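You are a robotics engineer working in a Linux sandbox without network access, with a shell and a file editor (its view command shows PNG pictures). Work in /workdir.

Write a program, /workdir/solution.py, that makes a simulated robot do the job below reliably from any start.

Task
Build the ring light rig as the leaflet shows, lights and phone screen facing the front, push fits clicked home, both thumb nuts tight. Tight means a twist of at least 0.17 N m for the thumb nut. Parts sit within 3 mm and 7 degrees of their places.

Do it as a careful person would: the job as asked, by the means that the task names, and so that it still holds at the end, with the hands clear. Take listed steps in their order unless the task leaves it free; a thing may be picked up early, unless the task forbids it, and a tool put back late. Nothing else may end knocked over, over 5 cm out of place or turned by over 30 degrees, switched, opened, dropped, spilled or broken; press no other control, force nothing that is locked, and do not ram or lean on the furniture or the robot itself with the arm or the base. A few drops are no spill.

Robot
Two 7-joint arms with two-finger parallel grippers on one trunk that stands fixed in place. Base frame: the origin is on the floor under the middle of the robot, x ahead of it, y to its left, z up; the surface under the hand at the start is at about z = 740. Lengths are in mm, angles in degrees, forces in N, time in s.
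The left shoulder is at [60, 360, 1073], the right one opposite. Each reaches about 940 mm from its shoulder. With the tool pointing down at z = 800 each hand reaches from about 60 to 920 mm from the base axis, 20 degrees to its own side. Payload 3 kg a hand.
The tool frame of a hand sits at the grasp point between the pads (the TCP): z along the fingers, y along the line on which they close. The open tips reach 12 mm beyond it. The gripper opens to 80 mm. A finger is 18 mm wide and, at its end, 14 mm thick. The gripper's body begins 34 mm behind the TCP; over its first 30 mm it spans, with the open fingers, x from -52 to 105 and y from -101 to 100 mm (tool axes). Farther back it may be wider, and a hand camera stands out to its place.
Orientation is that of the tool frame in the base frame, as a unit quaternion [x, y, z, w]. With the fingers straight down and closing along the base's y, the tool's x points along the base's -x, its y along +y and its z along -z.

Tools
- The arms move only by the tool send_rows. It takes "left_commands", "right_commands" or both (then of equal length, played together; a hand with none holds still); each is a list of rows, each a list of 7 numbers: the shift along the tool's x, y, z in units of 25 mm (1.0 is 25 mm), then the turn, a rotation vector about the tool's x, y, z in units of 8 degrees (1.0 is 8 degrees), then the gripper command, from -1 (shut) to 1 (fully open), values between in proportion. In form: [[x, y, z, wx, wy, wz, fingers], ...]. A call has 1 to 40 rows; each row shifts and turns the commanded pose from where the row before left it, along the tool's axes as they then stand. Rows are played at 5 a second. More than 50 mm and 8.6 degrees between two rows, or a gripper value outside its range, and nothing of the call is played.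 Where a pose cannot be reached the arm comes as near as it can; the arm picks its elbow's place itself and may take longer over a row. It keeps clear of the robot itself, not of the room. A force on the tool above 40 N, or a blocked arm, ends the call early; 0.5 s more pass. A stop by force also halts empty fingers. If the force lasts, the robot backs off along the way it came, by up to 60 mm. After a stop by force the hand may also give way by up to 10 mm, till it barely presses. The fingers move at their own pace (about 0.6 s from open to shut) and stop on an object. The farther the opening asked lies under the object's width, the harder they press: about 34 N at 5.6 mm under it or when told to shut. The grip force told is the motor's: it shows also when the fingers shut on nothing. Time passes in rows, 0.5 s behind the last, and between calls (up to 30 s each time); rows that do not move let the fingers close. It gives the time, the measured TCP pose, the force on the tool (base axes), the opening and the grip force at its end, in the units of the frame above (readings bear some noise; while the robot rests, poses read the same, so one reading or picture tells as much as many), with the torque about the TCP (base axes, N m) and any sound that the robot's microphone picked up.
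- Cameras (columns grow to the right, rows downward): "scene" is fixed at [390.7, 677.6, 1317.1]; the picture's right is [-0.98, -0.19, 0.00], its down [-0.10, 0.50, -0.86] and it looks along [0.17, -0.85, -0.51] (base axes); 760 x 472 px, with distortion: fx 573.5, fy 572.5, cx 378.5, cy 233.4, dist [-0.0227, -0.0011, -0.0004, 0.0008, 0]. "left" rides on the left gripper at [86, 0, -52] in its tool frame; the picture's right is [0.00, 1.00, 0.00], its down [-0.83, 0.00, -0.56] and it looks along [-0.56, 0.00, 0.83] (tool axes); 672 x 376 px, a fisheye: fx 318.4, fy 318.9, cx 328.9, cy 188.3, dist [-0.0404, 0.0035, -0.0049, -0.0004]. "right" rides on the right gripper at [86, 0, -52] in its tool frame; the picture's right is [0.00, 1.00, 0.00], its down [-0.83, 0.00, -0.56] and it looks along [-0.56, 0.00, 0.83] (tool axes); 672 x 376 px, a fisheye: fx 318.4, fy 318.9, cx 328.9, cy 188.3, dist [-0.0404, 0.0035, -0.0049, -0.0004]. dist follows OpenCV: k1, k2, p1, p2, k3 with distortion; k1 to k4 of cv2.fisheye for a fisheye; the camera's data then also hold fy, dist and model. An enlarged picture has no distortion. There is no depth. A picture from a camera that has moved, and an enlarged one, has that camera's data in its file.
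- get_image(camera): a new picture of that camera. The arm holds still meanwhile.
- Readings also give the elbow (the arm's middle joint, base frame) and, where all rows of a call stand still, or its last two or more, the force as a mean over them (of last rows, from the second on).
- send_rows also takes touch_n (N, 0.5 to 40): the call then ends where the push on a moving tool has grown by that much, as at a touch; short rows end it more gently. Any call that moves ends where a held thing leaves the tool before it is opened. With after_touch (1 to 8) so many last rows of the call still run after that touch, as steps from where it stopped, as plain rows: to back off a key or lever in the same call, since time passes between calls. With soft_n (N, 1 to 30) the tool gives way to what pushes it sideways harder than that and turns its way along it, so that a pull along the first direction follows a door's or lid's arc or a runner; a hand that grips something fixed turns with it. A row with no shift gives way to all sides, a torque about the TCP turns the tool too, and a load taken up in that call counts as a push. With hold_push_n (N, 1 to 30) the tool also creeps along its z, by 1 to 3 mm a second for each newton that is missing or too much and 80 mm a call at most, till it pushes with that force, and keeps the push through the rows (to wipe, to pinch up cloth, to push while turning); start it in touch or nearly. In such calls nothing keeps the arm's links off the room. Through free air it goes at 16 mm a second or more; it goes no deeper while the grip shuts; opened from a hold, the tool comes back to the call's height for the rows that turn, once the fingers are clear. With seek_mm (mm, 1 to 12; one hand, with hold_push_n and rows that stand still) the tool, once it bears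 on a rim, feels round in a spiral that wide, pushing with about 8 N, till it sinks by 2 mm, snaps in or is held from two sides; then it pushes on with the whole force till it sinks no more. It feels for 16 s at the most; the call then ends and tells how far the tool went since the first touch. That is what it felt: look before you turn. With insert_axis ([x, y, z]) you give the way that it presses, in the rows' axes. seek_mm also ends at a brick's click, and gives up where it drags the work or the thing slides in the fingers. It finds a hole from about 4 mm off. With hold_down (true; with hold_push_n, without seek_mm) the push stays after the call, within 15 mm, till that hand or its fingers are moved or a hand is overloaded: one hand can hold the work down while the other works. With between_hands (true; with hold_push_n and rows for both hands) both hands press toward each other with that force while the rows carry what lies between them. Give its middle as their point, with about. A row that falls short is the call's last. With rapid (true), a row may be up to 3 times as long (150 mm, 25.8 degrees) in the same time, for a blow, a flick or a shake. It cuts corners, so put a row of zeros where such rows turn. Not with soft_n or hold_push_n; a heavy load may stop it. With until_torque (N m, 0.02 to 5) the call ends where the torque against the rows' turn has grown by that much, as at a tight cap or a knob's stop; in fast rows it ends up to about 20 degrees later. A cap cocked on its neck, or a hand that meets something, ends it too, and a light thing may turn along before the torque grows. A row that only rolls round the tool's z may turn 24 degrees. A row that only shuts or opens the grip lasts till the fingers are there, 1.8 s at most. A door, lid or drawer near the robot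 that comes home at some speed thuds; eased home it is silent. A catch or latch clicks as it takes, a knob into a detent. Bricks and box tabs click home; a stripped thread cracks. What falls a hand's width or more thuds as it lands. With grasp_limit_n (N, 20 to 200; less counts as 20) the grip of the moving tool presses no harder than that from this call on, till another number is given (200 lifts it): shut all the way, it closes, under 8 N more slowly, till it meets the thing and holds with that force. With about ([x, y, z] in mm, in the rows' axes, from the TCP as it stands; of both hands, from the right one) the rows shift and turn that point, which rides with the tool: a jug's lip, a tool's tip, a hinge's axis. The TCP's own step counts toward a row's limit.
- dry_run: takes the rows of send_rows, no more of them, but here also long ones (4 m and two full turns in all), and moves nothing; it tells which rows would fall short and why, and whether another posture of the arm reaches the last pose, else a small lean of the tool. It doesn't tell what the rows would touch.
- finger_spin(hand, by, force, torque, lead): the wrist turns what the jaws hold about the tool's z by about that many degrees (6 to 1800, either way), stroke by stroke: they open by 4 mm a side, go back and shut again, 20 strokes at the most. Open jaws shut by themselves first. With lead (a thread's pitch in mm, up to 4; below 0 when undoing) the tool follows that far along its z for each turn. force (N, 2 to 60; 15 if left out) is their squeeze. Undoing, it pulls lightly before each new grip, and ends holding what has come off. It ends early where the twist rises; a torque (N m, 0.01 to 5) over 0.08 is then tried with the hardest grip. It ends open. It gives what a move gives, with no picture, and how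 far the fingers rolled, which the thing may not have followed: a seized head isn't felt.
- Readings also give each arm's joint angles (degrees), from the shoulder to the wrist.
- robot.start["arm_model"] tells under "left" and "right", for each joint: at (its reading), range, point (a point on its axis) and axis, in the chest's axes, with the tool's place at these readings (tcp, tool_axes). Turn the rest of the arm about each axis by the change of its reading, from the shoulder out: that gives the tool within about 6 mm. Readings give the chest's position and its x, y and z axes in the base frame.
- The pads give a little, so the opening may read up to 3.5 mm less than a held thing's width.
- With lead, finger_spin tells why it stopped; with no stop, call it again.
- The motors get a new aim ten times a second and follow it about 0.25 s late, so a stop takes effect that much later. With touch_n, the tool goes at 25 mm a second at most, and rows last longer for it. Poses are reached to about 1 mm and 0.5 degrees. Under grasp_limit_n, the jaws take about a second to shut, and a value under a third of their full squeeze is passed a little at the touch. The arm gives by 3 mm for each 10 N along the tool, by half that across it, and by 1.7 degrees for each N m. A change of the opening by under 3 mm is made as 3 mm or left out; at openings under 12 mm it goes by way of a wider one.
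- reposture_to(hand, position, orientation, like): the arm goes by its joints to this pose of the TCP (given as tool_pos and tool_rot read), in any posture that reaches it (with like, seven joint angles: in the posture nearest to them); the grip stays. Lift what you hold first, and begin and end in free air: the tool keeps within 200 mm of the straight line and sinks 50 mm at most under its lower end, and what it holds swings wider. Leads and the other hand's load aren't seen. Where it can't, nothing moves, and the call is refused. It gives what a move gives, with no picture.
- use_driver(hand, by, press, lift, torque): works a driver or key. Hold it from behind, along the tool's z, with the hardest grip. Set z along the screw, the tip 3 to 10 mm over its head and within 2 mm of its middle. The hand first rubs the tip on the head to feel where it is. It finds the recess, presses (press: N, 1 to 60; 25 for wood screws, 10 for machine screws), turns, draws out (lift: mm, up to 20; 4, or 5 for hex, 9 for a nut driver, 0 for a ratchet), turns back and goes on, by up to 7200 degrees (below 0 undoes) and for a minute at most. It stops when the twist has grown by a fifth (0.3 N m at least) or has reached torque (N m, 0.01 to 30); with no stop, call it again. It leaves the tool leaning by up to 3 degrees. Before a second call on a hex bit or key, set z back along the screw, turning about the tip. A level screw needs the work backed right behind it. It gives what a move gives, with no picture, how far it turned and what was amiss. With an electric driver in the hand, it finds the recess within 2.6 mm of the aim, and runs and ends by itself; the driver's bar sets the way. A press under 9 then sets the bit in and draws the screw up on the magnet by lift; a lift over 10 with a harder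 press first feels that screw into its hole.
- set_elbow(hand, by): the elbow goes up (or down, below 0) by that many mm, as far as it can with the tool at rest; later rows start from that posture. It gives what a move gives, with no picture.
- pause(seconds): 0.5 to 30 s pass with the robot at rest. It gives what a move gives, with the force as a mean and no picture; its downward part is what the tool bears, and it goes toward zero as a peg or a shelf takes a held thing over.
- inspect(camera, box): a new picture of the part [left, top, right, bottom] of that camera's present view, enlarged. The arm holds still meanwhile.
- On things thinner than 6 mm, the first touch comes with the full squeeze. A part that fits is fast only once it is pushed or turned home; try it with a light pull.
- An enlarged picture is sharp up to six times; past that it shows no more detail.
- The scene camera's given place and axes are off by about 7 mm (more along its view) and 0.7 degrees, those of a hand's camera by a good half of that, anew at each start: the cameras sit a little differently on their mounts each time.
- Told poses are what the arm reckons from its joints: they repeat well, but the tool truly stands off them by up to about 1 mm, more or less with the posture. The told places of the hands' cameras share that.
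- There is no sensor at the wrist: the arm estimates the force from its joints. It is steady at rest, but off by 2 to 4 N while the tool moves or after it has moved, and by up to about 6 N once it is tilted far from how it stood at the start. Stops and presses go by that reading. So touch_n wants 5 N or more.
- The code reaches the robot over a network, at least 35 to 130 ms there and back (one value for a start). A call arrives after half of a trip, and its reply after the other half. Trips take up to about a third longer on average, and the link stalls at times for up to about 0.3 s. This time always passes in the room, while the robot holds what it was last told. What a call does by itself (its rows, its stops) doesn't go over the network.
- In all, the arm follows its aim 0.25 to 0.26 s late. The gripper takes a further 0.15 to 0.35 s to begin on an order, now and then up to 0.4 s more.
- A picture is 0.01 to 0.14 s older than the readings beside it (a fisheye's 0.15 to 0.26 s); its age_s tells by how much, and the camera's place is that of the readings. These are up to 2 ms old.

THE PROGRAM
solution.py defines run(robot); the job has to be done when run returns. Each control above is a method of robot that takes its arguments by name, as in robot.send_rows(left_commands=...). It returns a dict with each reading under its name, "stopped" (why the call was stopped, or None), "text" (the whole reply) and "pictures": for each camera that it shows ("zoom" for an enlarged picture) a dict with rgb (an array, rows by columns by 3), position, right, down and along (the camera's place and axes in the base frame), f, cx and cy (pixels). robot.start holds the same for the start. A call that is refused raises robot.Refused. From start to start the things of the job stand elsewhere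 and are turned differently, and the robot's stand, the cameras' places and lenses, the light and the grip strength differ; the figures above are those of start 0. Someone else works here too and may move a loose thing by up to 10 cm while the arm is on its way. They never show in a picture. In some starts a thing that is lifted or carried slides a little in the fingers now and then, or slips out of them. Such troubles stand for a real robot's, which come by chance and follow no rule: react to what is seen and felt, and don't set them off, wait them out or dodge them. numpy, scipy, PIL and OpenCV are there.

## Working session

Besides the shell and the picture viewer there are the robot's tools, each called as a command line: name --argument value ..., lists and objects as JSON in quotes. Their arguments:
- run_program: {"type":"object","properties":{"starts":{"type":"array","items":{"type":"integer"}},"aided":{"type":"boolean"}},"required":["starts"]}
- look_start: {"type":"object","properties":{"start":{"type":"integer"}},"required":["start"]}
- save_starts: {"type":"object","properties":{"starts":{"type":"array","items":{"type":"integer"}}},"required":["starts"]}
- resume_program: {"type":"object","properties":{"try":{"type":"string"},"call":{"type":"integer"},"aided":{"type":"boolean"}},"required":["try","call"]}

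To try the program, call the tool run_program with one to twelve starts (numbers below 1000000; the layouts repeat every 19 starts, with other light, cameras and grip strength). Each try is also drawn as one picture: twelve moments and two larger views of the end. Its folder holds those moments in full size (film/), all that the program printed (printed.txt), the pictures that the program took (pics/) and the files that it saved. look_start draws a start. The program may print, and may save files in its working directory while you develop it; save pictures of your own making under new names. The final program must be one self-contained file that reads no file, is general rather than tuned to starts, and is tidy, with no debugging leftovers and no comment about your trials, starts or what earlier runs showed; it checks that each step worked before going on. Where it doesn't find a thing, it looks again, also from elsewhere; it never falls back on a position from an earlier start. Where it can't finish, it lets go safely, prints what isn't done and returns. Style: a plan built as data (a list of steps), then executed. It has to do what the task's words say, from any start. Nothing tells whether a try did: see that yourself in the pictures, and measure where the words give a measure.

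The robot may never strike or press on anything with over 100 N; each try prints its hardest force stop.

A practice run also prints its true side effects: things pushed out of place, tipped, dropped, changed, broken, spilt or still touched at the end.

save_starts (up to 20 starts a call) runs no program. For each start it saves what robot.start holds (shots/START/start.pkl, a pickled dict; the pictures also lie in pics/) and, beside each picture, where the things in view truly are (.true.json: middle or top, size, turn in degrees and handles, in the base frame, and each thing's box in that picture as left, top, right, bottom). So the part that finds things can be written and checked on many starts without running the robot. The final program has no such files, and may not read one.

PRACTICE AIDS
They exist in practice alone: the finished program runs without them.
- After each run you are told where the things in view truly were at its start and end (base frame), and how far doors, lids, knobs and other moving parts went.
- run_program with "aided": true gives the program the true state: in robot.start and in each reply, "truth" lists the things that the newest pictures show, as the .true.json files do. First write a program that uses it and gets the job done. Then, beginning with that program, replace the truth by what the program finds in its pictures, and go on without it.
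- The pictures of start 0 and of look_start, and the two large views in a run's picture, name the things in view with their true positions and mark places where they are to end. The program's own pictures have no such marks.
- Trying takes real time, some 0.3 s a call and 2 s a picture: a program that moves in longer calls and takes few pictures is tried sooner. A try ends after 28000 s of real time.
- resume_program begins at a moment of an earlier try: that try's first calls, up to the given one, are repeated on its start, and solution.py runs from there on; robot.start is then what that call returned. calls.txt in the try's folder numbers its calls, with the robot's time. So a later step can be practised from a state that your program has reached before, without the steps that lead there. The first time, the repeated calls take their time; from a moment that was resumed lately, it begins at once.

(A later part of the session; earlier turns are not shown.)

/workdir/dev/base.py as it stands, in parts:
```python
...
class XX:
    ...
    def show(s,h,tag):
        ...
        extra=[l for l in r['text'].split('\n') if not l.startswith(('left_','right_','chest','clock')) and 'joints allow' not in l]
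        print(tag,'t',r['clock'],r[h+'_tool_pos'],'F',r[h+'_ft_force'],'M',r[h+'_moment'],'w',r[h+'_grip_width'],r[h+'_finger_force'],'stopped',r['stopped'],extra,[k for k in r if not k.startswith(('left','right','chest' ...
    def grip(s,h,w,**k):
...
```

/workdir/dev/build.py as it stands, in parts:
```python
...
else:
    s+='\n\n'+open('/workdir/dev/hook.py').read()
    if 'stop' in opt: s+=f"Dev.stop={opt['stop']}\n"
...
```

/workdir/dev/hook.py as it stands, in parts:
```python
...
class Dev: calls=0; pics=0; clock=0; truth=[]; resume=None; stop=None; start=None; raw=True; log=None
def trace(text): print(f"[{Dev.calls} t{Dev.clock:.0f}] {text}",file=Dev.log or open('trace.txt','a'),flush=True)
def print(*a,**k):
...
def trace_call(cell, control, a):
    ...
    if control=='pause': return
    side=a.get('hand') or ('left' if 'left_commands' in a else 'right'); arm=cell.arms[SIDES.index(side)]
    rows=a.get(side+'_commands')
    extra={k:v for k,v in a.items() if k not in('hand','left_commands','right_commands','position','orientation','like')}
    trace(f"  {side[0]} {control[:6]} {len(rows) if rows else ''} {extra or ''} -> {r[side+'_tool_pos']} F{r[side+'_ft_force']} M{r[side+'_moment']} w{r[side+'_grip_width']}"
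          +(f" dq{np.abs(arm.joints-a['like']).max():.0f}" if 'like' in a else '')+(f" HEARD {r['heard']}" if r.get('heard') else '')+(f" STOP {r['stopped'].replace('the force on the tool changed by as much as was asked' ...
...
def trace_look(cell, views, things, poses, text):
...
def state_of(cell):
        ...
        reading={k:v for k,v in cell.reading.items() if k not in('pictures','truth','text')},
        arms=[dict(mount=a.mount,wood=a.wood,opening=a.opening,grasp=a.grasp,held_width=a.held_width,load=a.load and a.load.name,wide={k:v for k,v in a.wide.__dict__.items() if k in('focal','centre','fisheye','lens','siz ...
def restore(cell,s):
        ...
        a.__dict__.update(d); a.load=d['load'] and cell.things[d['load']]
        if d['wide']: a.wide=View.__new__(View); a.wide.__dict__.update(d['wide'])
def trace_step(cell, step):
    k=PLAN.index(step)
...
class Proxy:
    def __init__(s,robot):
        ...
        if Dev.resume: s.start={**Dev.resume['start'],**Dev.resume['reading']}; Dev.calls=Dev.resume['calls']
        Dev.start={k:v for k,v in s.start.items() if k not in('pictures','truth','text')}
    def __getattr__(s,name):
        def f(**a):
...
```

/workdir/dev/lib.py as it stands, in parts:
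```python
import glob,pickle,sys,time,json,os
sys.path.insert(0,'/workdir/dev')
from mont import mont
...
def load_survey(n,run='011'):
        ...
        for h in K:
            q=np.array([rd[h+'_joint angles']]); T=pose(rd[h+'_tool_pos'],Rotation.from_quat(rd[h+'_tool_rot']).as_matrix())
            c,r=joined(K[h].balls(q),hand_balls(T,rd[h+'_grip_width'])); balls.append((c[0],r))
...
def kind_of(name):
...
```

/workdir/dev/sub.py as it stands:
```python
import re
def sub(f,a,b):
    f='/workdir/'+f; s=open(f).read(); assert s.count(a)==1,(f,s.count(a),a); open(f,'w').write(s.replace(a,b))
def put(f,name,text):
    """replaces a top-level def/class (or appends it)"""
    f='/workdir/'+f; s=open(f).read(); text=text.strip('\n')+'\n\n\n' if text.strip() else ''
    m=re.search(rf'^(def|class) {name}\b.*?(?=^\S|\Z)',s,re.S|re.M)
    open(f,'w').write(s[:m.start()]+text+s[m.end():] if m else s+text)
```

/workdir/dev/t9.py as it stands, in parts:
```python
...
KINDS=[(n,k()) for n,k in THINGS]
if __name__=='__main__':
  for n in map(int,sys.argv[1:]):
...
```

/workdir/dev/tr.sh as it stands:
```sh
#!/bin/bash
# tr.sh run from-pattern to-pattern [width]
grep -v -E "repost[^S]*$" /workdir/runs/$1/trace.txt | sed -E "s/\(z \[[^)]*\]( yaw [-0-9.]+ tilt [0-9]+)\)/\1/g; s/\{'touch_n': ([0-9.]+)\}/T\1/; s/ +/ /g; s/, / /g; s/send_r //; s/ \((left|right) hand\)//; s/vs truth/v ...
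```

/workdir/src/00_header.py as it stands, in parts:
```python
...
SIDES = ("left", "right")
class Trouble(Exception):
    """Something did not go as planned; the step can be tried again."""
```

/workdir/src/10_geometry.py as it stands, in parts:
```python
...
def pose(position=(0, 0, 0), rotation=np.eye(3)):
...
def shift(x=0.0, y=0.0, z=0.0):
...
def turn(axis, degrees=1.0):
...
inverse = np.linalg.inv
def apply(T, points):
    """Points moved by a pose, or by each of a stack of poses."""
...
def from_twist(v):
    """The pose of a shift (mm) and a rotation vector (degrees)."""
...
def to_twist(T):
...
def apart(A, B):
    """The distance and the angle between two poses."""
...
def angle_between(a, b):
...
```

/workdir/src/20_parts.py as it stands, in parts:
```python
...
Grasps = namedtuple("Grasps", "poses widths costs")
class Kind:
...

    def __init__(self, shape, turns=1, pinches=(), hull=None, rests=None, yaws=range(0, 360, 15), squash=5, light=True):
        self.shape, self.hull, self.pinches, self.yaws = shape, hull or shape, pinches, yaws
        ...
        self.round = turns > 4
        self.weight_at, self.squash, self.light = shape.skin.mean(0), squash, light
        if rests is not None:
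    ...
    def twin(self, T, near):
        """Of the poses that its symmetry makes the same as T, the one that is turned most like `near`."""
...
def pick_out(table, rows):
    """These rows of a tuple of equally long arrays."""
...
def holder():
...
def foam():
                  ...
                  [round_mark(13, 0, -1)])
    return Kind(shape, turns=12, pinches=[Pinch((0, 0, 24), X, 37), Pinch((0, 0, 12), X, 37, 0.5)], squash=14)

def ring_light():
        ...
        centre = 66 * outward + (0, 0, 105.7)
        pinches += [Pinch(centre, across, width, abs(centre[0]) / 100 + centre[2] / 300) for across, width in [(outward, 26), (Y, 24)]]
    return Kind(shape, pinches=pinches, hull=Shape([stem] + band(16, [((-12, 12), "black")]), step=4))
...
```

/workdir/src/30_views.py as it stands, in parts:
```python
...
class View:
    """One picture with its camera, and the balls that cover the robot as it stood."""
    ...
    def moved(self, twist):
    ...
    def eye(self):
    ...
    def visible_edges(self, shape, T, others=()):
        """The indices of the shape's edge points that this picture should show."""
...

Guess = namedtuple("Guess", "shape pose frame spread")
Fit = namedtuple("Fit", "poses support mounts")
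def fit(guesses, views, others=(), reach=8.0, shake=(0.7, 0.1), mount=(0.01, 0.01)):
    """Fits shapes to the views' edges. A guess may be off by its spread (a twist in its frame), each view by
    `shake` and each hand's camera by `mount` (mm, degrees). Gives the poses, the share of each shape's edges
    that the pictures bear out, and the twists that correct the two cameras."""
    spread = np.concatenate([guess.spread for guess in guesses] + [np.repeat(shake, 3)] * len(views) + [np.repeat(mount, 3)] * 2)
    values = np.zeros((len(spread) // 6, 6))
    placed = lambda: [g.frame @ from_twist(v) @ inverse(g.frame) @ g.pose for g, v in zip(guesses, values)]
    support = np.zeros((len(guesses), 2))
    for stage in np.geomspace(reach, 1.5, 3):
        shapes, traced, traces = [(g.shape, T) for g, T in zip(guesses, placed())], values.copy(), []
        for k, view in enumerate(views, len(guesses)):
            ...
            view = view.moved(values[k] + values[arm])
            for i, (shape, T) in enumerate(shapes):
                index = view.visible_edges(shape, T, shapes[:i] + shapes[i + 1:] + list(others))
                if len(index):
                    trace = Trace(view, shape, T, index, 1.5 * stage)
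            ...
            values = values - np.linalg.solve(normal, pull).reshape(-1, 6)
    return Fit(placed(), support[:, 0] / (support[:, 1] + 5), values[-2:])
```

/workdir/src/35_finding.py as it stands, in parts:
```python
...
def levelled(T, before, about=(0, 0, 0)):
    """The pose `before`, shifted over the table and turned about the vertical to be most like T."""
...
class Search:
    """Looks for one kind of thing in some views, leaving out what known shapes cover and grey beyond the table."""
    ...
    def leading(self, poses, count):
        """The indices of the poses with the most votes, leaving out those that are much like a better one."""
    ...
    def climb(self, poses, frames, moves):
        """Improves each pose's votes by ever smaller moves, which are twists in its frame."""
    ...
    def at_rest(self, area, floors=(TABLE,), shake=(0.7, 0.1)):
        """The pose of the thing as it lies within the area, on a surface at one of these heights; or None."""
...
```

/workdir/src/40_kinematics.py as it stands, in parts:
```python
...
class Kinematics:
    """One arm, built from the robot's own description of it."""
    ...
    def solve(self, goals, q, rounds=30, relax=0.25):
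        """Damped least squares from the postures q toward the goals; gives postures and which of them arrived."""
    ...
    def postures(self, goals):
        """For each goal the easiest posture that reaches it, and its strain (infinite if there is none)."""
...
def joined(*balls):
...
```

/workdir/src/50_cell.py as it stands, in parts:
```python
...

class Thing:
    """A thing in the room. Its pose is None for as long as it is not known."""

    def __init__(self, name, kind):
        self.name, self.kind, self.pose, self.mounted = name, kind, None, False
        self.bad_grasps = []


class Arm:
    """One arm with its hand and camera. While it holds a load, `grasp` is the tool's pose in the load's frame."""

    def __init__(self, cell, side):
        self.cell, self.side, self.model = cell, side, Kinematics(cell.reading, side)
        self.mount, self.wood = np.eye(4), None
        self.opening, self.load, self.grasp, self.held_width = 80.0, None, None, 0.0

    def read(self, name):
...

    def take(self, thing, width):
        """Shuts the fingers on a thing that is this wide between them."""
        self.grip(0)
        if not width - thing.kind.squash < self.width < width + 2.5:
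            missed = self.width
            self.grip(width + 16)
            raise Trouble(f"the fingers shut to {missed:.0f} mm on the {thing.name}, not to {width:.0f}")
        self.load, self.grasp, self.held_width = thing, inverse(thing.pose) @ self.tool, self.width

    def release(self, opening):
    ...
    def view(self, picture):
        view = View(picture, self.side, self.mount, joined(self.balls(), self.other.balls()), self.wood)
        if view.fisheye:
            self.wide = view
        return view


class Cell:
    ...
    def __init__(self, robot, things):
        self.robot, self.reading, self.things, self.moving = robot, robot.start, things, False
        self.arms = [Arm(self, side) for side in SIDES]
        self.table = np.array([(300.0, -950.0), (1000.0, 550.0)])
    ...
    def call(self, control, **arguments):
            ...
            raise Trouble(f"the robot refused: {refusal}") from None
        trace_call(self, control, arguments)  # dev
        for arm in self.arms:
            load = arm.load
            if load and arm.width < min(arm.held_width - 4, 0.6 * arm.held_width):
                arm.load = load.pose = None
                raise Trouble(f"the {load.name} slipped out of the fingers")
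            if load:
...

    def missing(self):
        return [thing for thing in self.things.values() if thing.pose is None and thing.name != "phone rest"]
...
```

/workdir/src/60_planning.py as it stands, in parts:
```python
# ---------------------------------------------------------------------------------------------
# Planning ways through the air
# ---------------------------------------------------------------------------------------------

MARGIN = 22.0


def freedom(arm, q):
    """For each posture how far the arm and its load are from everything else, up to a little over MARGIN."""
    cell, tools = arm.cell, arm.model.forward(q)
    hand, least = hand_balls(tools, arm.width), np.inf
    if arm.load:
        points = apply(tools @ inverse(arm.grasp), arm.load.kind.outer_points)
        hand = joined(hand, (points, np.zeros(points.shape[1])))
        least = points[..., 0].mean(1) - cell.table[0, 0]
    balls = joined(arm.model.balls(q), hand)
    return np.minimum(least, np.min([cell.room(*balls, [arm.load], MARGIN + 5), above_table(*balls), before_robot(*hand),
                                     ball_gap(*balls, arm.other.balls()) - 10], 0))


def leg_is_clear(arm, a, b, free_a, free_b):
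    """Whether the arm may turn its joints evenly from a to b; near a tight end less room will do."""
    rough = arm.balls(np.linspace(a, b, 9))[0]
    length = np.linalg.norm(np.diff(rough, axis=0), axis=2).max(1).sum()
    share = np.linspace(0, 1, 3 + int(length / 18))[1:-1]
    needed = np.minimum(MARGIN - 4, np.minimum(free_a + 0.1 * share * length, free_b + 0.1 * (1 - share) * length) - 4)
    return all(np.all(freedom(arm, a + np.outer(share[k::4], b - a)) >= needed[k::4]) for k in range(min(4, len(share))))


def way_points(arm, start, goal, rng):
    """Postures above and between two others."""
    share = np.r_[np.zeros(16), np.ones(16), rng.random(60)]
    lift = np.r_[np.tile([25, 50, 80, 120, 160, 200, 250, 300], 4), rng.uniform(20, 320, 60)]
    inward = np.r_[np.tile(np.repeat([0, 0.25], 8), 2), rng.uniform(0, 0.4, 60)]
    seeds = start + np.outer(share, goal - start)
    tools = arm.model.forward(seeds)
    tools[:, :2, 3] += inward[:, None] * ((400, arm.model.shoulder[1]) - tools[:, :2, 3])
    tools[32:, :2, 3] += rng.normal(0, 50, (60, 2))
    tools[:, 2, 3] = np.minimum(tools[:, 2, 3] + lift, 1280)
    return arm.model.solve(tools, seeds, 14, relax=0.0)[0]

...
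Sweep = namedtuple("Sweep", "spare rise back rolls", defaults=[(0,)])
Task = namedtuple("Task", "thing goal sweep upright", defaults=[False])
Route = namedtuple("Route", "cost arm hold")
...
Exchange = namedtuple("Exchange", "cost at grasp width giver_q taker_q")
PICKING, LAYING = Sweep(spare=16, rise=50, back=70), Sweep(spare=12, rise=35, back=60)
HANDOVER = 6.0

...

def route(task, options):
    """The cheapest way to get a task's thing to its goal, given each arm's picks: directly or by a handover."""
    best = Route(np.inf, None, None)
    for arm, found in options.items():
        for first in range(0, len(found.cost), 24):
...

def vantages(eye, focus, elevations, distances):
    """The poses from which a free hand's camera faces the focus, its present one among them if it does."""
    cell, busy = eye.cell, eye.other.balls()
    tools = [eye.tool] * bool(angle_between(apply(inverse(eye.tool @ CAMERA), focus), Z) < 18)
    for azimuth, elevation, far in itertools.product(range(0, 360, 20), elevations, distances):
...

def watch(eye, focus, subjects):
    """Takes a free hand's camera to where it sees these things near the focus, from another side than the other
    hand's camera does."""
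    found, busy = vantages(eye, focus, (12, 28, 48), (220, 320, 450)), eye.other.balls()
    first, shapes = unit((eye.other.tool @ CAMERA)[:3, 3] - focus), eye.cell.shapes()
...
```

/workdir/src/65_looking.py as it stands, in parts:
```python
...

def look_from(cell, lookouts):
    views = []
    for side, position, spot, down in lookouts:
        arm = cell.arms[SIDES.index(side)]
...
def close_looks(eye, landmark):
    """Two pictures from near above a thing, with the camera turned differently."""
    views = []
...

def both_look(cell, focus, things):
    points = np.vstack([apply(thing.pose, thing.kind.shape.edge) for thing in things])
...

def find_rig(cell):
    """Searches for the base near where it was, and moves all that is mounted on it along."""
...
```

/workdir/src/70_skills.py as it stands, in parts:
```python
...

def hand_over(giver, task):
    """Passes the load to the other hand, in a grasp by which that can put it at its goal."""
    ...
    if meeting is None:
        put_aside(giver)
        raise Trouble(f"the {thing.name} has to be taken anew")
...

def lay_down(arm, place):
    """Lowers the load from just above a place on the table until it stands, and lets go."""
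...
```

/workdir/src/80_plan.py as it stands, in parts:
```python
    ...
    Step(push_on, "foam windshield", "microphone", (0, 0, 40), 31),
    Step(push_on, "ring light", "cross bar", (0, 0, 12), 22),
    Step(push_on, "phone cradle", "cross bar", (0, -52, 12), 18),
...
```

```bash
cd /workdir
cd dev && python3 - <<'EOF'
from sub import *
# ---- fit with riders
sub('src/30_views.py','Guess = namedtuple("Guess", "shape pose frame spread")','Guess = namedtuple("Guess", "shape pose frame spread riders", defaults=[()])')
sub('src/30_views.py','''    """Fits shapes to the views' edges. A guess may be off by its spread (a twist in its frame), each view by
    `shake` and each hand's camera by `mount` (mm, degrees). Gives the poses, the share of each shape's edges
    that the pictures bear out, and the twists that correct the two cameras."""''','''    """Fits shapes to the views' edges. A guess, and the placed shapes that ride on it, may be off by its spread
    (a twist in its frame), each view by `shake` and each hand's camera by `mount` (mm, degrees). Gives the poses,
    the share of each guess's edges that the pictures bear out, and the twists that correct the two cameras."""''')
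sub('src/30_views.py','''    placed = lambda: [g.frame @ from_twist(v) @ inverse(g.frame) @ g.pose for g, v in zip(guesses, values)]
''','''    moved = lambda i, T: guesses[i].frame @ from_twist(values[i]) @ inverse(guesses[i].frame) @ T
    members = [(i, shape, T) for i, guess in enumerate(guesses) for shape, T in [guess[:2], *guess.riders]]
''')
sub('src/30_views.py','[(g.shape, T) for g, T in zip(guesses, placed())], values.copy(), []','[(shape, moved(i, T)) for i, shape, T in members], values.copy(), []')
sub('src/30_views.py','''            for i, (shape, T) in enumerate(shapes):
                index = view.visible_edges(shape, T, shapes[:i] + shapes[i + 1:] + list(others))
''','''            for n, (shape, T) in enumerate(shapes):
                i, index = members[n][0], view.visible_edges(shape, T, shapes[:n] + shapes[n + 1:] + list(others))
''')
sub('src/30_views.py','return Fit(placed(), support','return Fit([moved(i, guess.pose) for i, guess in enumerate(guesses)], support')
# ---- kinds
sub('src/20_parts.py','yaws=range(0, 360, 15), squash=5, light=True):','yaws=range(0, 360, 15), soft=False, light=True):')
sub('src/20_parts.py','self.weight_at, self.squash, self.light = shape.skin.mean(0), squash, light','self.weight_at, self.soft, self.light = shape.skin.mean(0), soft, light')
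sub('src/20_parts.py','squash=14)','soft=True)')
sub('src/20_parts.py','abs(centre[0]) / 100 +','abs(centre[0]) / 40 +')
# ---- cell
put('src/50_cell.py','Thing','''
class Thing:
    """A thing in the room. Its pose is None for as long as it is not known. Once mounted it is part of the rig,
    and rocks if it rides on the cross bar."""

    def __init__(self, name, kind):
        self.name, self.kind, self.pose = name, kind, None
        self.mounted = self.rocks = self.clicked = False
        self.bad_grasps = []
''')
sub('src/50_cell.py','''        self.mount, self.wood = np.eye(4), None
''','''        self.mount, self.wood = np.eye(4), None
        self.wide = View(cell.reading["pictures"][side], side, self.mount, None, np.zeros(3))
''')
sub('src/50_cell.py','''        view = View(picture, self.side, self.mount, joined(self.balls(), self.other.balls()), self.wood)
        if view.fisheye:
            self.wide = view
        return view
''','''        return View(picture, self.side, self.mount, joined(self.balls(), self.other.balls()), self.wood)
''')
sub('src/50_cell.py','''    def take(self, thing, width):
        """Shuts the fingers on a thing that is this wide between them."""
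        self.grip(0)
        if not width - thing.kind.squash < self.width < width + 2.5:
            missed = self.width
            self.grip(width + 16)
            raise Trouble(f"the fingers shut to {missed:.0f} mm on the {thing.name}, not to {width:.0f}")
        self.load, self.grasp, self.held_width = thing, inverse(thing.pose) @ self.tool, self.width
''','''    def feels(self, width, under):
        """Whether the fingers press on something that is this wide, or narrower by no more than `under`."""
        return self.read("finger_force") > 3 and width - under < self.width < width + 3

    def take(self, thing, grasp, width):
        """Shuts the fingers on a thing that is this wide between them; on a soft one only a little."""
        self.grip(width - 9 if thing.kind.soft else 0)
        if not self.feels(width, 10 if thing.kind.soft else 5):
            missed = self.width
            self.grip(width + 16)
            raise Trouble(f"the fingers shut to {missed:.0f} mm on the {thing.name}, not to {width:.0f}")
        self.load, self.grasp, self.held_width = thing, grasp, self.width
''')
sub('src/50_cell.py','''            if load and arm.width < min(arm.held_width - 4, 0.6 * arm.held_width):
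                arm.load = load.pose = None
''','''            if load and not arm.feels(arm.held_width + 10, 10 + max(4, 0.4 * arm.held_width)):
                arm.load = load.pose = None
''')
sub('src/50_cell.py','''        trace_call(self, control, arguments)  # dev
''','''        trace_call(self, control, arguments)  # dev
        self.clicks += "snap" in str(self.reading.get("heard"))
''')
sub('src/50_cell.py','''        self.robot, self.reading, self.things, self.moving = robot, robot.start, things, False
''','''        self.robot, self.reading, self.things = robot, robot.start, things
        self.moving, self.clicks = False, 0
''')
sub('src/50_cell.py','''    def missing(self):''','''    def rig(self, skip=()):
        return [thing for thing in self.placed(skip) if thing.mounted]

    def missing(self):''')
# ---- planning
sub('src/60_planning.py','Task = namedtuple("Task", "thing goal sweep upright", defaults=[False])','Task = namedtuple("Task", "thing goal sweep")')
sub('src/60_planning.py','Sweep(spare=16, rise=50, back=70)','Sweep(spare=16, rise=40, back=70)')
put('src/60_planning.py','holds','''
def sweep_poses(tools, sweep):
    """Where a sweep takes the tool: rolled, drawn back, and risen."""
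    return ([tools @ turn(Z, roll) for roll in sweep.rolls] + [tools @ shift(z=-sweep.back * k / 3) for k in (1, 2, 3)]
            + [shift(z=sweep.rise * k / 2) @ tools for k in (1, 2)])


def holds(arm, thing, places, grasps, sweep, lenient=False):
    """The ways in which the arm can hold a thing at one of these places. The fingers must be able to open by
    sweep.spare there, and the hand to rise, to draw back and to roll as far as the sweep says."""
    cell, (place, number) = arm.cell, np.indices((len(places), len(grasps.poses))).reshape(2, -1)
    gap, most_strain = (0.0, 14) if lenient else (2.0, 8)
    tools = places[place] @ grasps.poses[number]
    tilt, slant = np.degrees(np.arccos(np.clip(-tools[:, 2, 2], -1, 1))), np.abs(tools[:, 2, 1])
    cost = grasps.costs[number] + (tilt / 55) ** 2 + 8 * slant * (1 - slant)
    found = Holds(number, grasps.poses[number], grasps.widths[number], places[place], tools, cost)
    reach = np.linalg.norm(tools[:, :3, 3] - 207 * tools[:, :3, 2] - arm.model.shoulder, axis=1)
    found = pick_out(found, (tilt < 110) & (reach < 800))
    least = np.full(len(found.cost), 12.0)
    for k in range(len(sweep.rolls) + 5):
        centres, radii = hand_balls(sweep_poses(found.place @ found.grasp, sweep)[k], np.minimum(found.width + sweep.spare, 80))
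        radii = radii + 4 * (radii > 11)
        keep = (above_table(centres, radii) > 0.85 * gap) & (before_robot(centres, radii) > 0)
        least[keep] = np.minimum(least[keep], cell.room(centres[keep], radii, [thing], 12))
        found, least = pick_out(found, keep & (least > gap)), least[keep & (least > gap)]
    q, strain = arm.model.postures(found.place @ found.grasp)
    found = pick_out(found._replace(q=q, cost=found.cost + strain + 2 * (1 - least / 12) ** 2), strain < most_strain)
    for k in {0, len(sweep.rolls) - 1, -3, -1}:
        q, reached = arm.model.solve(sweep_poses(found.place @ found.grasp, sweep)[k], found.q, 10, relax=0.0)
        balls = arm.model.balls(q)
        free = np.minimum(cell.room(*balls, [thing]), above_table(*balls))
        found = pick_out(found, reached & (free > 8 + 2 * gap) & (arm.model.strain(q) < most_strain + 1))
    return pick_out(found, np.argsort(found.cost))
''')
put('src/60_planning.py','puts','''
def puts(arm, task, grasps=None):
    """The holds by which the arm can put a task's thing at its goal: of these grasps, or of the one that it has."""
    places = task.goal @ task.thing.kind.symmetry
    return holds(arm, task.thing, places, grasps or present_grasp(arm), task.sweep, lenient=grasps is None)
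''')
sub('src/60_planning.py','''    """The cheapest way to get a task's thing to its goal, given each arm's picks: directly or by a handover."""
    best = Route(np.inf, None, None)
''','''    """The cheapest way to get a task's thing to its goal: directly, by a handover or by laying it down anew."""
    best, options = Route(np.inf, None, None), {arm: picks(arm, task.thing) for arm in cell.arms}
    for arm, found in options.items():
        if len(found.cost) and found.cost[0] + LAYING_ANEW < best.cost:
            best = Route(found.cost[0] + LAYING_ANEW, arm, pick_out(found, 0))
''')
sub('src/60_planning.py','def route(task, options):','def route(cell, task):')
sub('src/60_planning.py','HANDOVER = 6.0','HANDOVER, LAYING_ANEW = 6.0, 30.0')
sub('src/60_planning.py','''def vantages(eye, focus, elevations, distances):
    """The poses from which a free hand's camera faces the focus, its present one among them if it does."""
    cell, busy = eye.cell, eye.other.balls()
''','''def vantages(eye, focus, elevations, distances, ahead=()):
    """The poses from which a free hand's camera faces the focus, its present one among them if it does. They keep
    clear of the other arm, also when that goes on to the tool poses ahead."""
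    cell, worker = eye.cell, eye.other
    centres, radii = worker.balls(worker.model.solve(np.array([worker.tool, *ahead]), worker.joints, 10, relax=0.0)[0])
    busy = centres.reshape(-1, 3), np.tile(radii, len(centres))
''')
sub('src/60_planning.py','def watch(eye, focus, subjects):','def watch(eye, focus, subjects, ahead=()):')
sub('src/60_planning.py','(220, 320, 450)), eye.other.balls()','(220, 320, 450), ahead), eye.other.balls()')
# ---- looking
for n in ('on_rig','find_rig','measure','both_look'): put('src/65_looking.py',n,'')
put('src/65_looking.py','both_look','''
def both_look(cell, points):
    return [arm.look(points) for arm in cell.arms]


def cube(centre, half):
    return centre + half * np.array(list(itertools.product((-1, 1), repeat=3)))
''')
put('src/65_looking.py','find_rig','''
def move_rig(cell, move):
    for thing in cell.rig():
        thing.pose = move @ thing.pose


def find_rig(cell, views):
    """Searches for the base near where it was, and moves the whole rig along."""
    base = cell.things["base"]
    search = Search(base.kind, views, cell.shapes(cell.rig()), cell.table)
    found = search.at_rest(base.pose[:2, 3] + np.array([[-170], [170]]))
    if found is not None and max(apart(found, base.pose)) > 5:
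        move_rig(cell, found @ inverse(base.pose))
''')
put('src/65_looking.py','fit_on_rig','''
def fit_on_rig(cell, views, part, guesses, host, reach):
    """Fits a part, from the best of some guesses, and its host. The rig is first fitted as one body, with the cross
    bar rocked this way and that, for it has play on the column; then the host is let loose a little."""
    rig, bar = cell.rig([part]), cell.things["cross bar"]
    loose, wholes = cell.shapes(rig + [part]), []
    for angle in (0, -1.4, 1.4, -2.8, 2.8) if bar in rig else (0,):
        rock = bar.pose @ turn(Y, angle) @ inverse(bar.pose)
        shapes = [(thing.kind.shape, rock @ thing.pose if thing.rocks else thing.pose) for thing in rig]
        wholes.append(Guess(*shapes.pop(rig.index(host)), host.pose, np.array([3, 3, 0.5, 0.2, 0.2, 2]), shapes))
    whole = max(wholes, key=lambda body: fit([guesses[0], body], views, loose, reach).support[1])
    guess, first = max([(guess, fit([guess, whole], views, loose, reach)) for guess in guesses], key=lambda pair: pair[1].support[0])
    move = first.poses[1] @ inverse(whole.pose)
    alone = Guess(host.kind.shape, first.poses[1], first.poses[1] @ pose(host.kind.shape.middle), np.ones(6))
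    result = fit([guess._replace(pose=first.poses[0]), alone], views, loose + [(shape, move @ T) for shape, T in whole.riders], 3)
    trace_look(cell, views, [part, host], result.poses, f"fit {first.support.round(2)} {result.support.round(2)}")  # dev
    if result.support[1] > SUPPORT:
        move_rig(cell, levelled(move @ host.pose, host.pose) @ inverse(host.pose))
    return result


def slides(arm, views):
    """Guesses at how the load may have slid and turned between the pads."""
    search = Search(arm.load.kind, views, arm.cell.shapes([arm.load]), arm.cell.table)
    starts = np.array([arm.tool @ shift(x, 0, z) @ turn(Y, a) for x in (-6, 6) for z in (-6, 6) for a in range(-60, 61, 20)])
    poses = search.climb(starts @ inverse(arm.grasp), starts, np.eye(6)[[0, 2, 4]])
    return [in_fingers(arm, 6)._replace(pose=T) for T in poses[search.leading(poses, 4)]]


def measure(arm, host, focus, reach):
    """Measures with both cameras how the load sits in the fingers; gives the host's pose as it is now."""
    cell, load = arm.cell, arm.load
    views = both_look(cell, np.vstack([cube(focus, 40), cube(arm.tool[:3, 3], 10)]))
    result = fit_on_rig(cell, views, load, [in_fingers(arm, 4)], host, reach)
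    if result.support[0] < 0.45:
        result = fit_on_rig(cell, views, load, [in_fingers(arm, 4), *slides(arm, views)], host, reach)
    if result.support[1] < SUPPORT:
        find_rig(cell, [eye.look() for eye in cell.arms])
    if result.support.min() < SUPPORT:
        raise Trouble(f"the {load.name} cannot be made out above the {host.name}")
    load.pose, arm.grasp = result.poses[0], inverse(result.poses[0]) @ arm.tool
    return result.poses[1]
''')
sub('src/65_looking.py','''

def look_from(''','''SUPPORT = 0.25


def look_from(''')
open('/workdir/src/70_skills.py','w').write('''# ---------------------------------------------------------------------------------------------
# Fetching and laying down
# ---------------------------------------------------------------------------------------------

TOUCH, PUSH = 8.0, 31.0


def close_in(arm, thing, grasp, width):
    """Moves the open fingers around a thing and shuts them; draws back if that fails."""
    goal, hover = thing.pose @ grasp, arm.tool
    arm.move(goal @ shift(z=-40), goal, touch_n=TOUCH)
    try:
        if apart(arm.tool, goal)[0] > 3:
            raise Trouble(f"the fingers met something on the way to the {thing.name}")
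        arm.take(thing, grasp, width)
    except Trouble:
        arm.move(hover)
        raise


def pick(cell, task):
    """Lifts a task's thing by a grasp from which it can get to its goal; gives the arm that holds it."""
    thing = task.thing
    for _ in range(5):
        cost, arm, hold = route(cell, task)
        if arm is None:
            raise Trouble(f"no hand can get at the {thing.name}")
        trace(f"route {arm.side} {cost:.1f} grasp {hold.grasp[:3, 3].round()} {hold.grasp[:3, 2].round(1)} w{hold.width}")  # dev
        thing.pose = hold.place
        travel(arm, hold.place @ hold.grasp @ shift(z=-PICKING.back), hold.q)
        arm.grip(hold.width + PICKING.spare)
        if not locate(arm, thing):
            continue
        try:
            close_in(arm, thing, hold.grasp, hold.width)
        except Trouble as trouble:
            print(trouble)
            if locate(arm, thing):
                thing.bad_grasps.append(thing.pose @ hold.grasp)
            continue
        arm.glide(shift(z=PICKING.rise) @ arm.tool, step=10)
        return arm
    raise Trouble(f"the {thing.name} could not be picked up")


def hand_over(giver, task):
    """Passes the load to the other hand, in a grasp by which that can put it at its goal, if there is a way to."""
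    taker, thing, cell = giver.other, giver.load, giver.cell
    wanted = best_per_grasp(puts(taker, task, thing.kind.grasps))
    meeting = thing.kind.light and exchange(giver, thing, giver.grasp, giver.held_width, wanted)
    if meeting:
        travel(giver, meeting.at @ giver.grasp, meeting.giver_q)
        travel(taker, thing.pose @ meeting.grasp @ shift(z=-70), meeting.taker_q)
        taker.grip(meeting.width + 14)
        views = both_look(cell, around(thing))
        results = [fit([guess], views, cell.shapes([thing])) for guess in [in_fingers(giver, 4), *slides(giver, views)]]
        (thing.pose,), _, _ = max(results, key=lambda result: result.support[0])
        trace_look(cell, views, [thing], [thing.pose], f"handover {[r.support.round(2) for r in results]}")  # dev
        before, giver.grasp = giver.grasp, inverse(thing.pose) @ giver.tool
        if max(apart(before, giver.grasp)) > 5:
            raise Trouble(f"the {thing.name} has slid in the fingers")
        close_in(taker, thing, meeting.grasp, meeting.width)
        let_go(giver, Sweep(10, 0, 70))


def bring(cell, task):
    """Gets a task's thing above its goal, into a hand that can put it there; gives that arm and the exact goal."""
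    for _ in range(3):
        arm = cell.holder(task.thing) or pick(cell, task)
        if not len(puts(arm, task).cost):
            hand_over(arm, task)
            arm = cell.holder(task.thing)
        ends = puts(arm, task)
        if len(ends.cost):
            best = np.argmin(ends.cost + np.linalg.norm(ends.q - arm.joints, axis=1) / 200)
            travel(arm, shift(z=task.sweep.rise) @ ends.place[best] @ arm.grasp, ends.q[best])
            return arm, ends.place[best]
        put_aside(arm, task)
    raise Trouble(f"no hand can get the {task.thing.name} to its place")


def let_go(arm, sweep):
    arm.release(arm.held_width + sweep.spare + (8 if arm.load.kind.soft else 2))
    arm.glide(arm.tool @ shift(z=-sweep.back), step=12)


def lay_down(arm, place):
    """Lowers the load from just above a place on the table until it stands, and lets go."""
    thing = arm.load
    if not arm.move(shift(z=10) @ place @ arm.grasp, step=8, touch_n=TOUCH):
        arm.move(shift(z=-10) @ place @ arm.grasp, step=1.5, touch_n=TOUCH)
    thing.pose = levelled(thing.pose, place, thing.kind.shape.middle)
    let_go(arm, LAYING)
    locate(arm, thing)


def put_aside(arm, task=None):
    """Lays the load on a free spot of the table; with a task, so that it can best be taken anew for that."""
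    thing, cell, choices = arm.load, arm.cell, []
    rests = [rest for rest in thing.kind.rests if apply(rest, thing.kind.shape.points)[:, 2].min() < 1]
    held = thing.pose
    for rest, yaw in itertools.product(rests, range(0, 360, 45)):
        turned = turn(Z, yaw) @ rest
        twins = (turned @ thing.kind.symmetry @ arm.grasp)[:, 2]
        if np.any((twins[:, 2] < -0.2) & (np.abs(twins[:, 1]) < 0.3)) and (task or not choices):
            spots = free_spots(cell, thing, turned[None], (cell.table[0, 0] + 150, 0.4 * arm.model.shoulder[1]))[:200:8]
            ends = holds(arm, thing, (spots[:, None] @ thing.kind.symmetry).reshape(-1, 4, 4), present_grasp(arm), LAYING)
            if len(ends.cost):
                thing.pose = ends.place[0]
                choices.append((ends.cost[0] + (route(cell, task).cost if task else 0), pick_out(ends, 0)))
                thing.pose = held
    if not choices:
        raise Trouble(f"there is no place to lay the {thing.name} down")
    end = min(choices, key=lambda choice: choice[0])[1]
    travel(arm, shift(z=LAYING.rise) @ end.place @ arm.grasp, end.q)
    lay_down(arm, end.place)


# ---------------------------------------------------------------------------------------------
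# Building
# ---------------------------------------------------------------------------------------------

PITCH, THREAD, STROKE, TIGHT = 1.0, 6.0, 80, 0.25
SPINNING = Sweep(spare=16, rise=0, back=60, rolls=tuple(np.linspace(-STROKE / 2, STROKE / 2, 5)))
PRESSING = Sweep(spare=0, rise=40, back=0)
FROM_ABOVE = turn(X, 180)


def task_of(cell, step):
    return Task(cell.things[step.part], cell.things[step.host].pose @ shift(*step.seat), Sweep(10, step.depth + 30, 60))


def building_cost(cell, place, limit):
    """The cost of all later steps, were the base to stand at this place."""
    poses, total = {thing: thing.pose for thing in cell.things.values()}, 0.0
    cell.things["base"].pose = place
    for step in PLAN:
        if step.host and total < limit:
            task = task_of(cell, step)
            total += min(route(cell, task).cost, 100) ** 1.5
            task.thing.pose = task.goal
            if step.skill is screw_on and not spinning_holds(cell, task.thing):
                total += 1000
    for thing, T in poses.items():
        thing.pose = T
    return total


def stand(cell, step):
    """Stands the base where all parts can be brought to it, with its front toward the robot."""
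    base, tried = cell.things[step.part], []
    turned = np.array([turn(Z, yaw - 90) for yaw in (0, -15, 15, -30, 30)])
    best, least = None, np.inf
    for place in [base.pose, *free_spots(cell, base, turned, (cell.table[0, 0] + 200, -130))]:
        if len(tried) < 14 and not any(apart(place, other)[0] + 2 * apart(place, other)[1] < 65 for other in tried):
            cost = ((place[1, 3] + 120) / 80) ** 2 + (angle_between(place[:3, 1], X) / 30) ** 2 + 5 * bool(tried)
            cost += building_cost(cell, place, least - cost)
            trace(f"base at {to_twist(place)[[0, 1, 5]].round()}: {cost:.1f}")  # dev
            if cost < least and (not tried or route(cell, Task(base, place, LAYING)).cost < LAYING_ANEW):
                best, least = place, cost
            tried.append(place)
    if best is not base.pose or cell.holder(base):
        lay_down(*bring(cell, Task(base, best, LAYING)))
    base.mounted = True


def offset(part, seat):
    """The twist by which a part is off a seat."""
    twist = to_twist(inverse(part.kind.twin(seat, part.pose)) @ part.pose)
    return twist * (1, 1, 1, 1, 1, not part.kind.round)


def steer(arm, goal):
    """Moves to a goal nearby, and once more if the readings at rest show the tool beside it."""
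    for _ in range(2):
        stopped = arm.move(goal, step=8, swing=3, touch_n=TOUCH)
        arm.cell.rest()
        if stopped or np.linalg.norm((arm.tool - goal)[:2, 3]) < 0.5:
            break


def line_up(arm, step):
    """Measures and steers until the load hangs right over its peg, stud or socket; gives its seat as it is now."""
    part, host, planned = arm.load, arm.cell.things[step.host], arm.grasp
    for gap, reach in ((6, 7), (2.5, 4), (2.5, 3), (2.5, 3)):
        focus = apply(host.pose, np.add(step.seat, (0, 0, step.depth)))
        seat = part.kind.twin(measure(arm, host, focus, reach) @ shift(*step.seat), part.pose)
        off = offset(part, seat)
        trace(f"{part.name} off {off.round(1)}")  # dev
        if max(apart(planned, arm.grasp)) > 4 and not len(puts(arm, task_of(arm.cell, step)).cost):
            raise Trouble(f"the {part.name} has slid too far in the fingers")
        steer(arm, seat @ shift(z=step.depth + gap) @ arm.grasp)
        if gap < 6 and np.linalg.norm(off[:2]) < 1.2 and np.linalg.norm(off[3:]) < 2:
            break
    return seat


def insert(cell, step, forces, short=0.0):
    """Fetches a part and lowers it onto its host, with each of these forces in turn while it stays more than
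    `short` above its seat. If it only meets the rim, it is lifted and lined up anew."""
    task, host = task_of(cell, step), cell.things[step.host]
    arm, place = bring(cell, task)
    part, clicks = arm.load, cell.clicks
    watch(arm.other, apply(place, (0, 0, step.depth)), [part, host], sweep_poses(place @ arm.grasp, task.sweep))
    for _ in range(3):
        seat = line_up(arm, step)
        for force in forces:
            arm.move(seat @ shift(z=-6 - force) @ arm.grasp, step=1.5 if force == TOUCH else 1.0, touch_n=force)
            height = offset(part, seat)[2]
            trace(f"lowered {offset(part, seat).round(1)}")  # dev
            entered = height < step.depth - 5
            if height < short + 1.5 or cell.clicks > clicks or force > TOUCH and not entered:
                break
        if entered:
            let_go(arm, task.sweep)
            part.mounted, part.clicked = True, cell.clicks > clicks
            part.rocks = host.rocks or part is cell.things["cross bar"]
            return
        arm.glide(seat @ shift(z=step.depth + 8) @ arm.grasp, step=8)
    raise Trouble(f"the {part.name} does not go onto the {host.name}")


def height_on_host(cell, step):
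    """Measures how far a part stands above its seat. If it does not stand there at all, it counts as loose."""
    part, host = cell.things[step.part], cell.things[step.host]
    part.pose = part.kind.twin(host.pose @ shift(*step.seat), part.pose)
    views = both_look(cell, around(part, 18))
    guesses = [Guess(part.kind.shape, part.pose @ shift(z=z), part.pose, np.array([2, 2, 4, 2, 2, 3.0])) for z in range(0, step.depth, 5)]
    result = fit_on_rig(cell, views, part, guesses, host, 5)
    seat = result.poses[1] @ shift(*step.seat)
    part.pose = result.poses[0]
    off = offset(part, seat)
    trace(f"{part.name} sits {off.round(1)}")  # dev
    if result.support[0] < SUPPORT:
        part.mounted, part.pose = False, None
        raise Trouble(f"the {part.name} is not on the {host.name}")
    if np.linalg.norm(off[:2]) > 3 or np.linalg.norm(off[3:]) > 7:
        part.mounted = False
        raise Trouble(f"the {part.name} sits askew")
    part.pose = host.pose @ shift(*step.seat) @ from_twist(off * (0, 0, off[2] > 1.5, 0, 0, 0))
    return off[2], result.poses[0]


def best_holds(cell, part, grasps, sweep):
    """For each arm that can get at a mounted part with one of these tool poses: the cost, the arm and its hold."""
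    best = []
    for arm in cell.arms:
        found = holds(arm, part, part.pose @ part.kind.symmetry, grasps, sweep)
        cost = found.cost + np.linalg.norm(found.q - arm.joints, axis=1) / 100
        best += [Route(cost.min(), arm, pick_out(found, cost.argmin()))] if len(cost) else []
    return sorted(best, key=lambda option: option.cost)


def spinning_holds(cell, nut):
    return best_holds(cell, nut, Grasps((shift(z=20) @ FROM_ABOVE)[None], np.array([25.0]), np.zeros(1)), SPINNING)


def hover_over(cell, step, options, sweep):
    """Takes one hand over a mounted part and the other one to where it can watch; gives the first and its hold."""
    if not options:
        raise Trouble(f"no hand can get at the {step.part}")
    (_, arm, hold), part = options[0], cell.things[step.part]
    tool = hold.place @ hold.grasp
    travel(arm, shift(z=sweep.rise) @ tool @ shift(z=-sweep.back), hold.q)
    arm.grip(hold.width + sweep.spare)
    watch(arm.other, part.pose[:3, 3], [part, cell.things[step.host]], sweep_poses(tool, sweep))
    return arm, hold


def press(cell, step, force):
    """Presses a part down with the tips of the shut fingers."""
    part, clicks = cell.things[step.part], cell.clicks
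    tools = np.array([shift(z=part.kind.shape.high[2]) @ turn(Z, yaw) @ turn(Y, lean) @ FROM_ABOVE @ shift(z=-12)
                      for yaw in range(0, 360, 30) for lean in (-30, -15, 0, 15, 30)])
    grasps = Grasps(tools, np.zeros(len(tools)), np.zeros(len(tools)))
    arm, hold = hover_over(cell, step, best_holds(cell, part, grasps, PRESSING), PRESSING)
    tool, hover = hold.place @ hold.grasp, arm.tool
    arm.move(shift(z=8) @ tool, step=8, touch_n=TOUCH)
    arm.move(shift(z=-32) @ tool, step=1.0, touch_n=force)
    arm.glide(hover, step=8)
    arm.grip(60)
    part.clicked |= cell.clicks > clicks


def set_on(cell, step):
    """A part that only has to be put on; it is pressed lightly if it stays too high."""
    if not cell.things[step.part].mounted:
        insert(cell, step, (TOUCH, 14))
    if height_on_host(cell, step)[0] > 1.5:
        press(cell, step, 12)
        if height_on_host(cell, step)[0] > 1.5:
            cell.things[step.part].mounted = False
            raise Trouble(f"the {step.part} does not go all the way down")


def push_on(cell, step):
    """A push fit: it has to click."""
    part = cell.things[step.part]
    if not part.mounted:
        insert(cell, step, (TOUCH, 16, PUSH), short=-np.inf)
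    for force in (PUSH, PUSH + 6, None):
        if height_on_host(cell, step)[0] < 2 and part.clicked:
            return
        if force:
            press(cell, step, force)
    print(f"the {part.name} has not clicked home")  # dev
    return  # dev
    raise Trouble(f"the {part.name} has not clicked home")


def screw_on(cell, step):
    """A thumb nut: it is set on its stud, then spun down stroke by stroke until it is tight."""
    nut = cell.things[step.part]
    if not nut.mounted:
        insert(cell, step, (TOUCH, 14), short=THREAD)
    nut.pose = cell.things[step.host].pose @ shift(*step.seat)
    arm, hold = hover_over(cell, step, spinning_holds(cell, nut), SPINNING)
    height, seen = height_on_host(cell, step)
    first = pose(apply(seen, hold.grasp[:3, 3]), (hold.place @ hold.grasp)[:3, :3]) @ turn(Z, -STROKE / 2)
    hover, tight = arm.tool, False
    steer(arm, first @ shift(z=-25))
    steer(arm, first)
    for k in range(int((THREAD + 3) / PITCH * 360 / STROKE)):
        arm.move(first @ shift(z=min(k * STROKE / 360 * PITCH, height)), swing=23)
        stopped = cell.call("finger_spin", hand=arm.side, by=STROKE, lead=PITCH, torque=TIGHT)["stopped"]
        if stopped:
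            tight = "torque asked" in stopped
            break
    arm.grip(arm.opening)
    arm.glide(arm.tool @ shift(z=-25), hover, step=12)
    if height_on_host(cell, step)[0] > 1.5 or not tight:
        raise Trouble(f"the {nut.name} is not tight yet")


''')
sub('src/80_plan.py','"ring light", "cross bar", (0, 0, 12), 22)','"ring light", "column", (0, 0, 102), 22)')
put('src/80_plan.py','run','''
def finish(cell):
    """Lays down what the hands still hold, and takes them clear."""
    for arm in cell.arms:
        try:
            if arm.load:
                put_aside(arm)
        except Trouble as trouble:
            print(trouble)
    for arm in 2 * cell.arms:
        try:
            park(arm)
        except Trouble as trouble:
            print(trouble)


def run(robot):
    cell = Cell(robot, {name: Thing(name, kind()) for name, kind in THINGS})
    todo = list(PLAN)
    while todo and trace_step(cell, todo[0]): todo.pop(0)  # dev
    while todo and carry_out(cell, todo[0]):
        todo.pop(0)
        if todo and trace_step(cell, todo[0]): return  # dev
    finish(cell)
    print("Not done: " + ", ".join(step.part for step in todo) if todo else "The rig is built.")
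''')
sub('dev/hook.py',""",wide={k:v for k,v in a.wide.__dict__.items() if k in('focal','centre','fisheye','lens','size')} if hasattr(a,'wide') else None)""",")")
sub('dev/hook.py',"""        if d['wide']: a.wide=View.__new__(View); a.wide.__dict__.update(d['wide'])\n""","")
sub('dev/hook.py',"""        Dev.start={k:v for k,v in s.start.items() if k not in('pictures','truth','text')}
""","""        Dev.start={k:v for k,v in s.start.items() if k not in('truth','text')}
        Dev.start['pictures']={h:{k:v for k,v in s.start['pictures'][h].items() if k!='rgb'} for h in SIDES}
        s.start['pictures']={h:dict(p,rgb=np.zeros((376,672,3),np.uint8)) for h,p in Dev.start['pictures'].items()}
""")
sub('dev/hook.py',"""w{r[side+'_grip_width']}\"""","""w{r[side+'_grip_width']}/{r[side+'_finger_force']:.0f}\"""")
EOF
cat > mock.py <<'EOF'
"""mock.py N|statefile... [-v]: kinematic dry run of the whole plan from a state after the survey; perception is stubbed"""
import os,sys,types,time
os.makedirs('/tmp/mock',exist_ok=True); sys.path.insert(0,'/workdir/dev')
import lib
from lib import *
G=lib.__dict__
exec(open('/workdir/dev/hook.py').read(),G); Dev=G['Dev']; os.chdir('/tmp/mock'); Dev.log=sys.stdout
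VERB='-v' in sys.argv
class Robot:
    class Refused(Exception): pass
    def __init__(s,st):
        s.start=st; s.rd={k:v for k,v in st.items() if k not in('pictures','truth')}; s.K={h:Kinematics(st,h) for h in SIDES}; s.n=0; s.reps=0; s.cell=None
    def put(s,h,T,q):
        q,ok=s.K[h].solve(T[None],q,20,relax=0.0)
        if not ok[0]: print('  !! unreachable',h,T[:3,3])
        s.rd[h+'_tool_pos']=T[:3,3].tolist(); s.rd[h+'_tool_rot']=Rotation.from_matrix(T[:3,:3]).as_quat().tolist(); s.rd[h+'_joint angles']=q[0].tolist()
    def out(s,dt,**k): s.n+=1; s.rd['clock']+=dt; return {**s.rd,'stopped':None,'text':'','heard':None,**k}
    def reposture_to(s,hand,position,orientation,like):
        s.reps+=1; s.put(hand,pose(position,Rotation.from_quat(orientation).as_matrix()),np.array(like)); return s.out(3)
    def pause(s,seconds): return s.out(seconds)
    def finger_spin(s,**k): return s.out(10,stopped='torque asked')
    def send_rows(s,touch_n=None,**k):
        more={}
        for h in SIDES:
            rows=k.get(h+'_commands')
            if rows:
                T=pose(s.rd[h+'_tool_pos'],Rotation.from_quat(s.rd[h+'_tool_rot']).as_matrix()); arm=s.cell.arms[SIDES.index(h)]
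                for r in rows:
                    N=T@from_twist(np.r_[np.array(r[:3])*25,np.array(r[3:6])*8])
                    if touch_n and arm.load and (N@inverse(arm.grasp))[2,3]<Robot.floor: more=dict(stopped='touch',heard='snap' if touch_n>25 else None); break
                    T=N
                s.put(h,T,np.array(s.rd[h+'_joint angles'])); w=(rows[-1][6]+1)*40; held=Robot.width.get(h,0)
                s.rd[h+'_grip_width']=max(w,held); s.rd[h+'_finger_force']=30*(w<held); n=len(rows)
                if w>held: Robot.width[h]=0
        return s.out(0.6+0.2*n,**more)
Robot.width={}
_take=Arm.take
def take(self,thing,grasp,width): Robot.width[self.side]=width-1; _take(self,thing,grasp,width)
Arm.take=take
def wrap(name,before):
    f=G[name]
    def g(*a,**k): before(*a,**k); return f(*a,**k)
    G[name]=g
wrap('hand_over',lambda g,t:print('  [handover',g.load.name,end='] '))
wrap('put_aside',lambda g,t=None:print('  [put aside',g.load.name,end='] '))
wrap('lay_down',lambda a,p:setattr(Robot,'floor',p[2,3]-0.5))
wrap('line_up',lambda a,s:setattr(Robot,'floor',task_of(a.cell,s).goal[2,3]-0.5))
def height(cell,step):
    p=cell.things[step.part]; p.pose=cell.things[step.host].pose@shift(*step.seat); return 0,p.pose
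Arm.look=lambda s,p=None:None
G.update(locate=lambda a,t:True,measure=lambda arm,host,*a:host.pose,height_on_host=height,trace_look=lambda *a:0,slides=lambda *a:[],
  fit=lambda guesses,*a,**k:Fit([g.pose for g in guesses],np.ones(len(guesses)),None))
def quiet(t):
    if 'base at' in t: print(t[8:],end='; ')
    if t.startswith('route'): print(t[6],t.split()[2],end=' ')
if not VERB: G.update(trace_call=lambda *a:0,trace=quiet)
KINDS={n:kind_of(n) for n,_ in THINGS}
def cell_of(a):
    s=pickle.load(open(f'/workdir/states/{a}.pkl' if a.isdigit() else '/workdir/'+a,'rb'))
    st={**s['start'],**s['reading']}; st['pictures']={h:dict(p,rgb=np.zeros((376,672,3),np.uint8)) for h,p in s['start']['pictures'].items()}
    r=Robot(st); r.cell=cell=Cell(r,{n:Thing(n,k) for n,k in KINDS.items()}); G['restore'](cell,s); return cell,s['step']
if __name__=='__main__':
    for a in [a for a in sys.argv[1:] if a!='-v']:
        cell,k=cell_of(a); t0=time.time(); r=cell.robot; print('== start',a)
        for step in PLAN[k:]:
            if not carry_out(cell,step): print('FAILED',step.part); break
        finish(cell); print('\ndone: calls',r.n,'repostures',r.reps,'clock %.0f cpu %.0f'%(r.rd['clock'],time.time()-t0),'base',to_twist(cell.things['base'].pose)[[0,1,5]].round())
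EOF
mkdir -p ../states; python3 - <<'EOF'
import pickle,json
s=pickle.load(open('/workdir/runs/014_start1/state1.pkl','rb'))
s['start']['pictures']={h:json.load(open(f'/workdir/shots/1/pics/000_{h}.json')) for h in('left','right')}
for a in s['arms']: a.pop('wide')
pickle.dump(s,open('/workdir/states/1.pkl','wb'))
EOF
python3 mock.py 1
```

```text
== start 1
[ 706. -244.   64.]: 248.2; [ 670. -220.  -90.]: 46.7; [ 685. -235. -120.]: 43.0; [ 685. -220.  -60.]: 48.4; [ 730. -220. -105.]: 41.5; [ 715. -250.  -75.]: 46.9; [ 760. -235.  -60.]: 47.4; [ 775. -220.  -90.]: 46.4; [ 745. -265. -120.]: 45.9; [ 775. -280.  -75.]: 45.1; [ 700. -280. -105.]: 44.1; [ 775. -295. -105.]: 54.4; [625. 125. -90.]: 46.0; [ 745. -310.  -60.]: 42.7; r 0.0 r 0.0 r 0.9 r 0.7 r 0.0 r 1.0 r 1.0 l 2.7 l 3.1 r 5.1 r 4.3 r 0.7 
done: calls 233 repostures 76 clock 596 cpu 84 base [ 730. -220. -105.]
```

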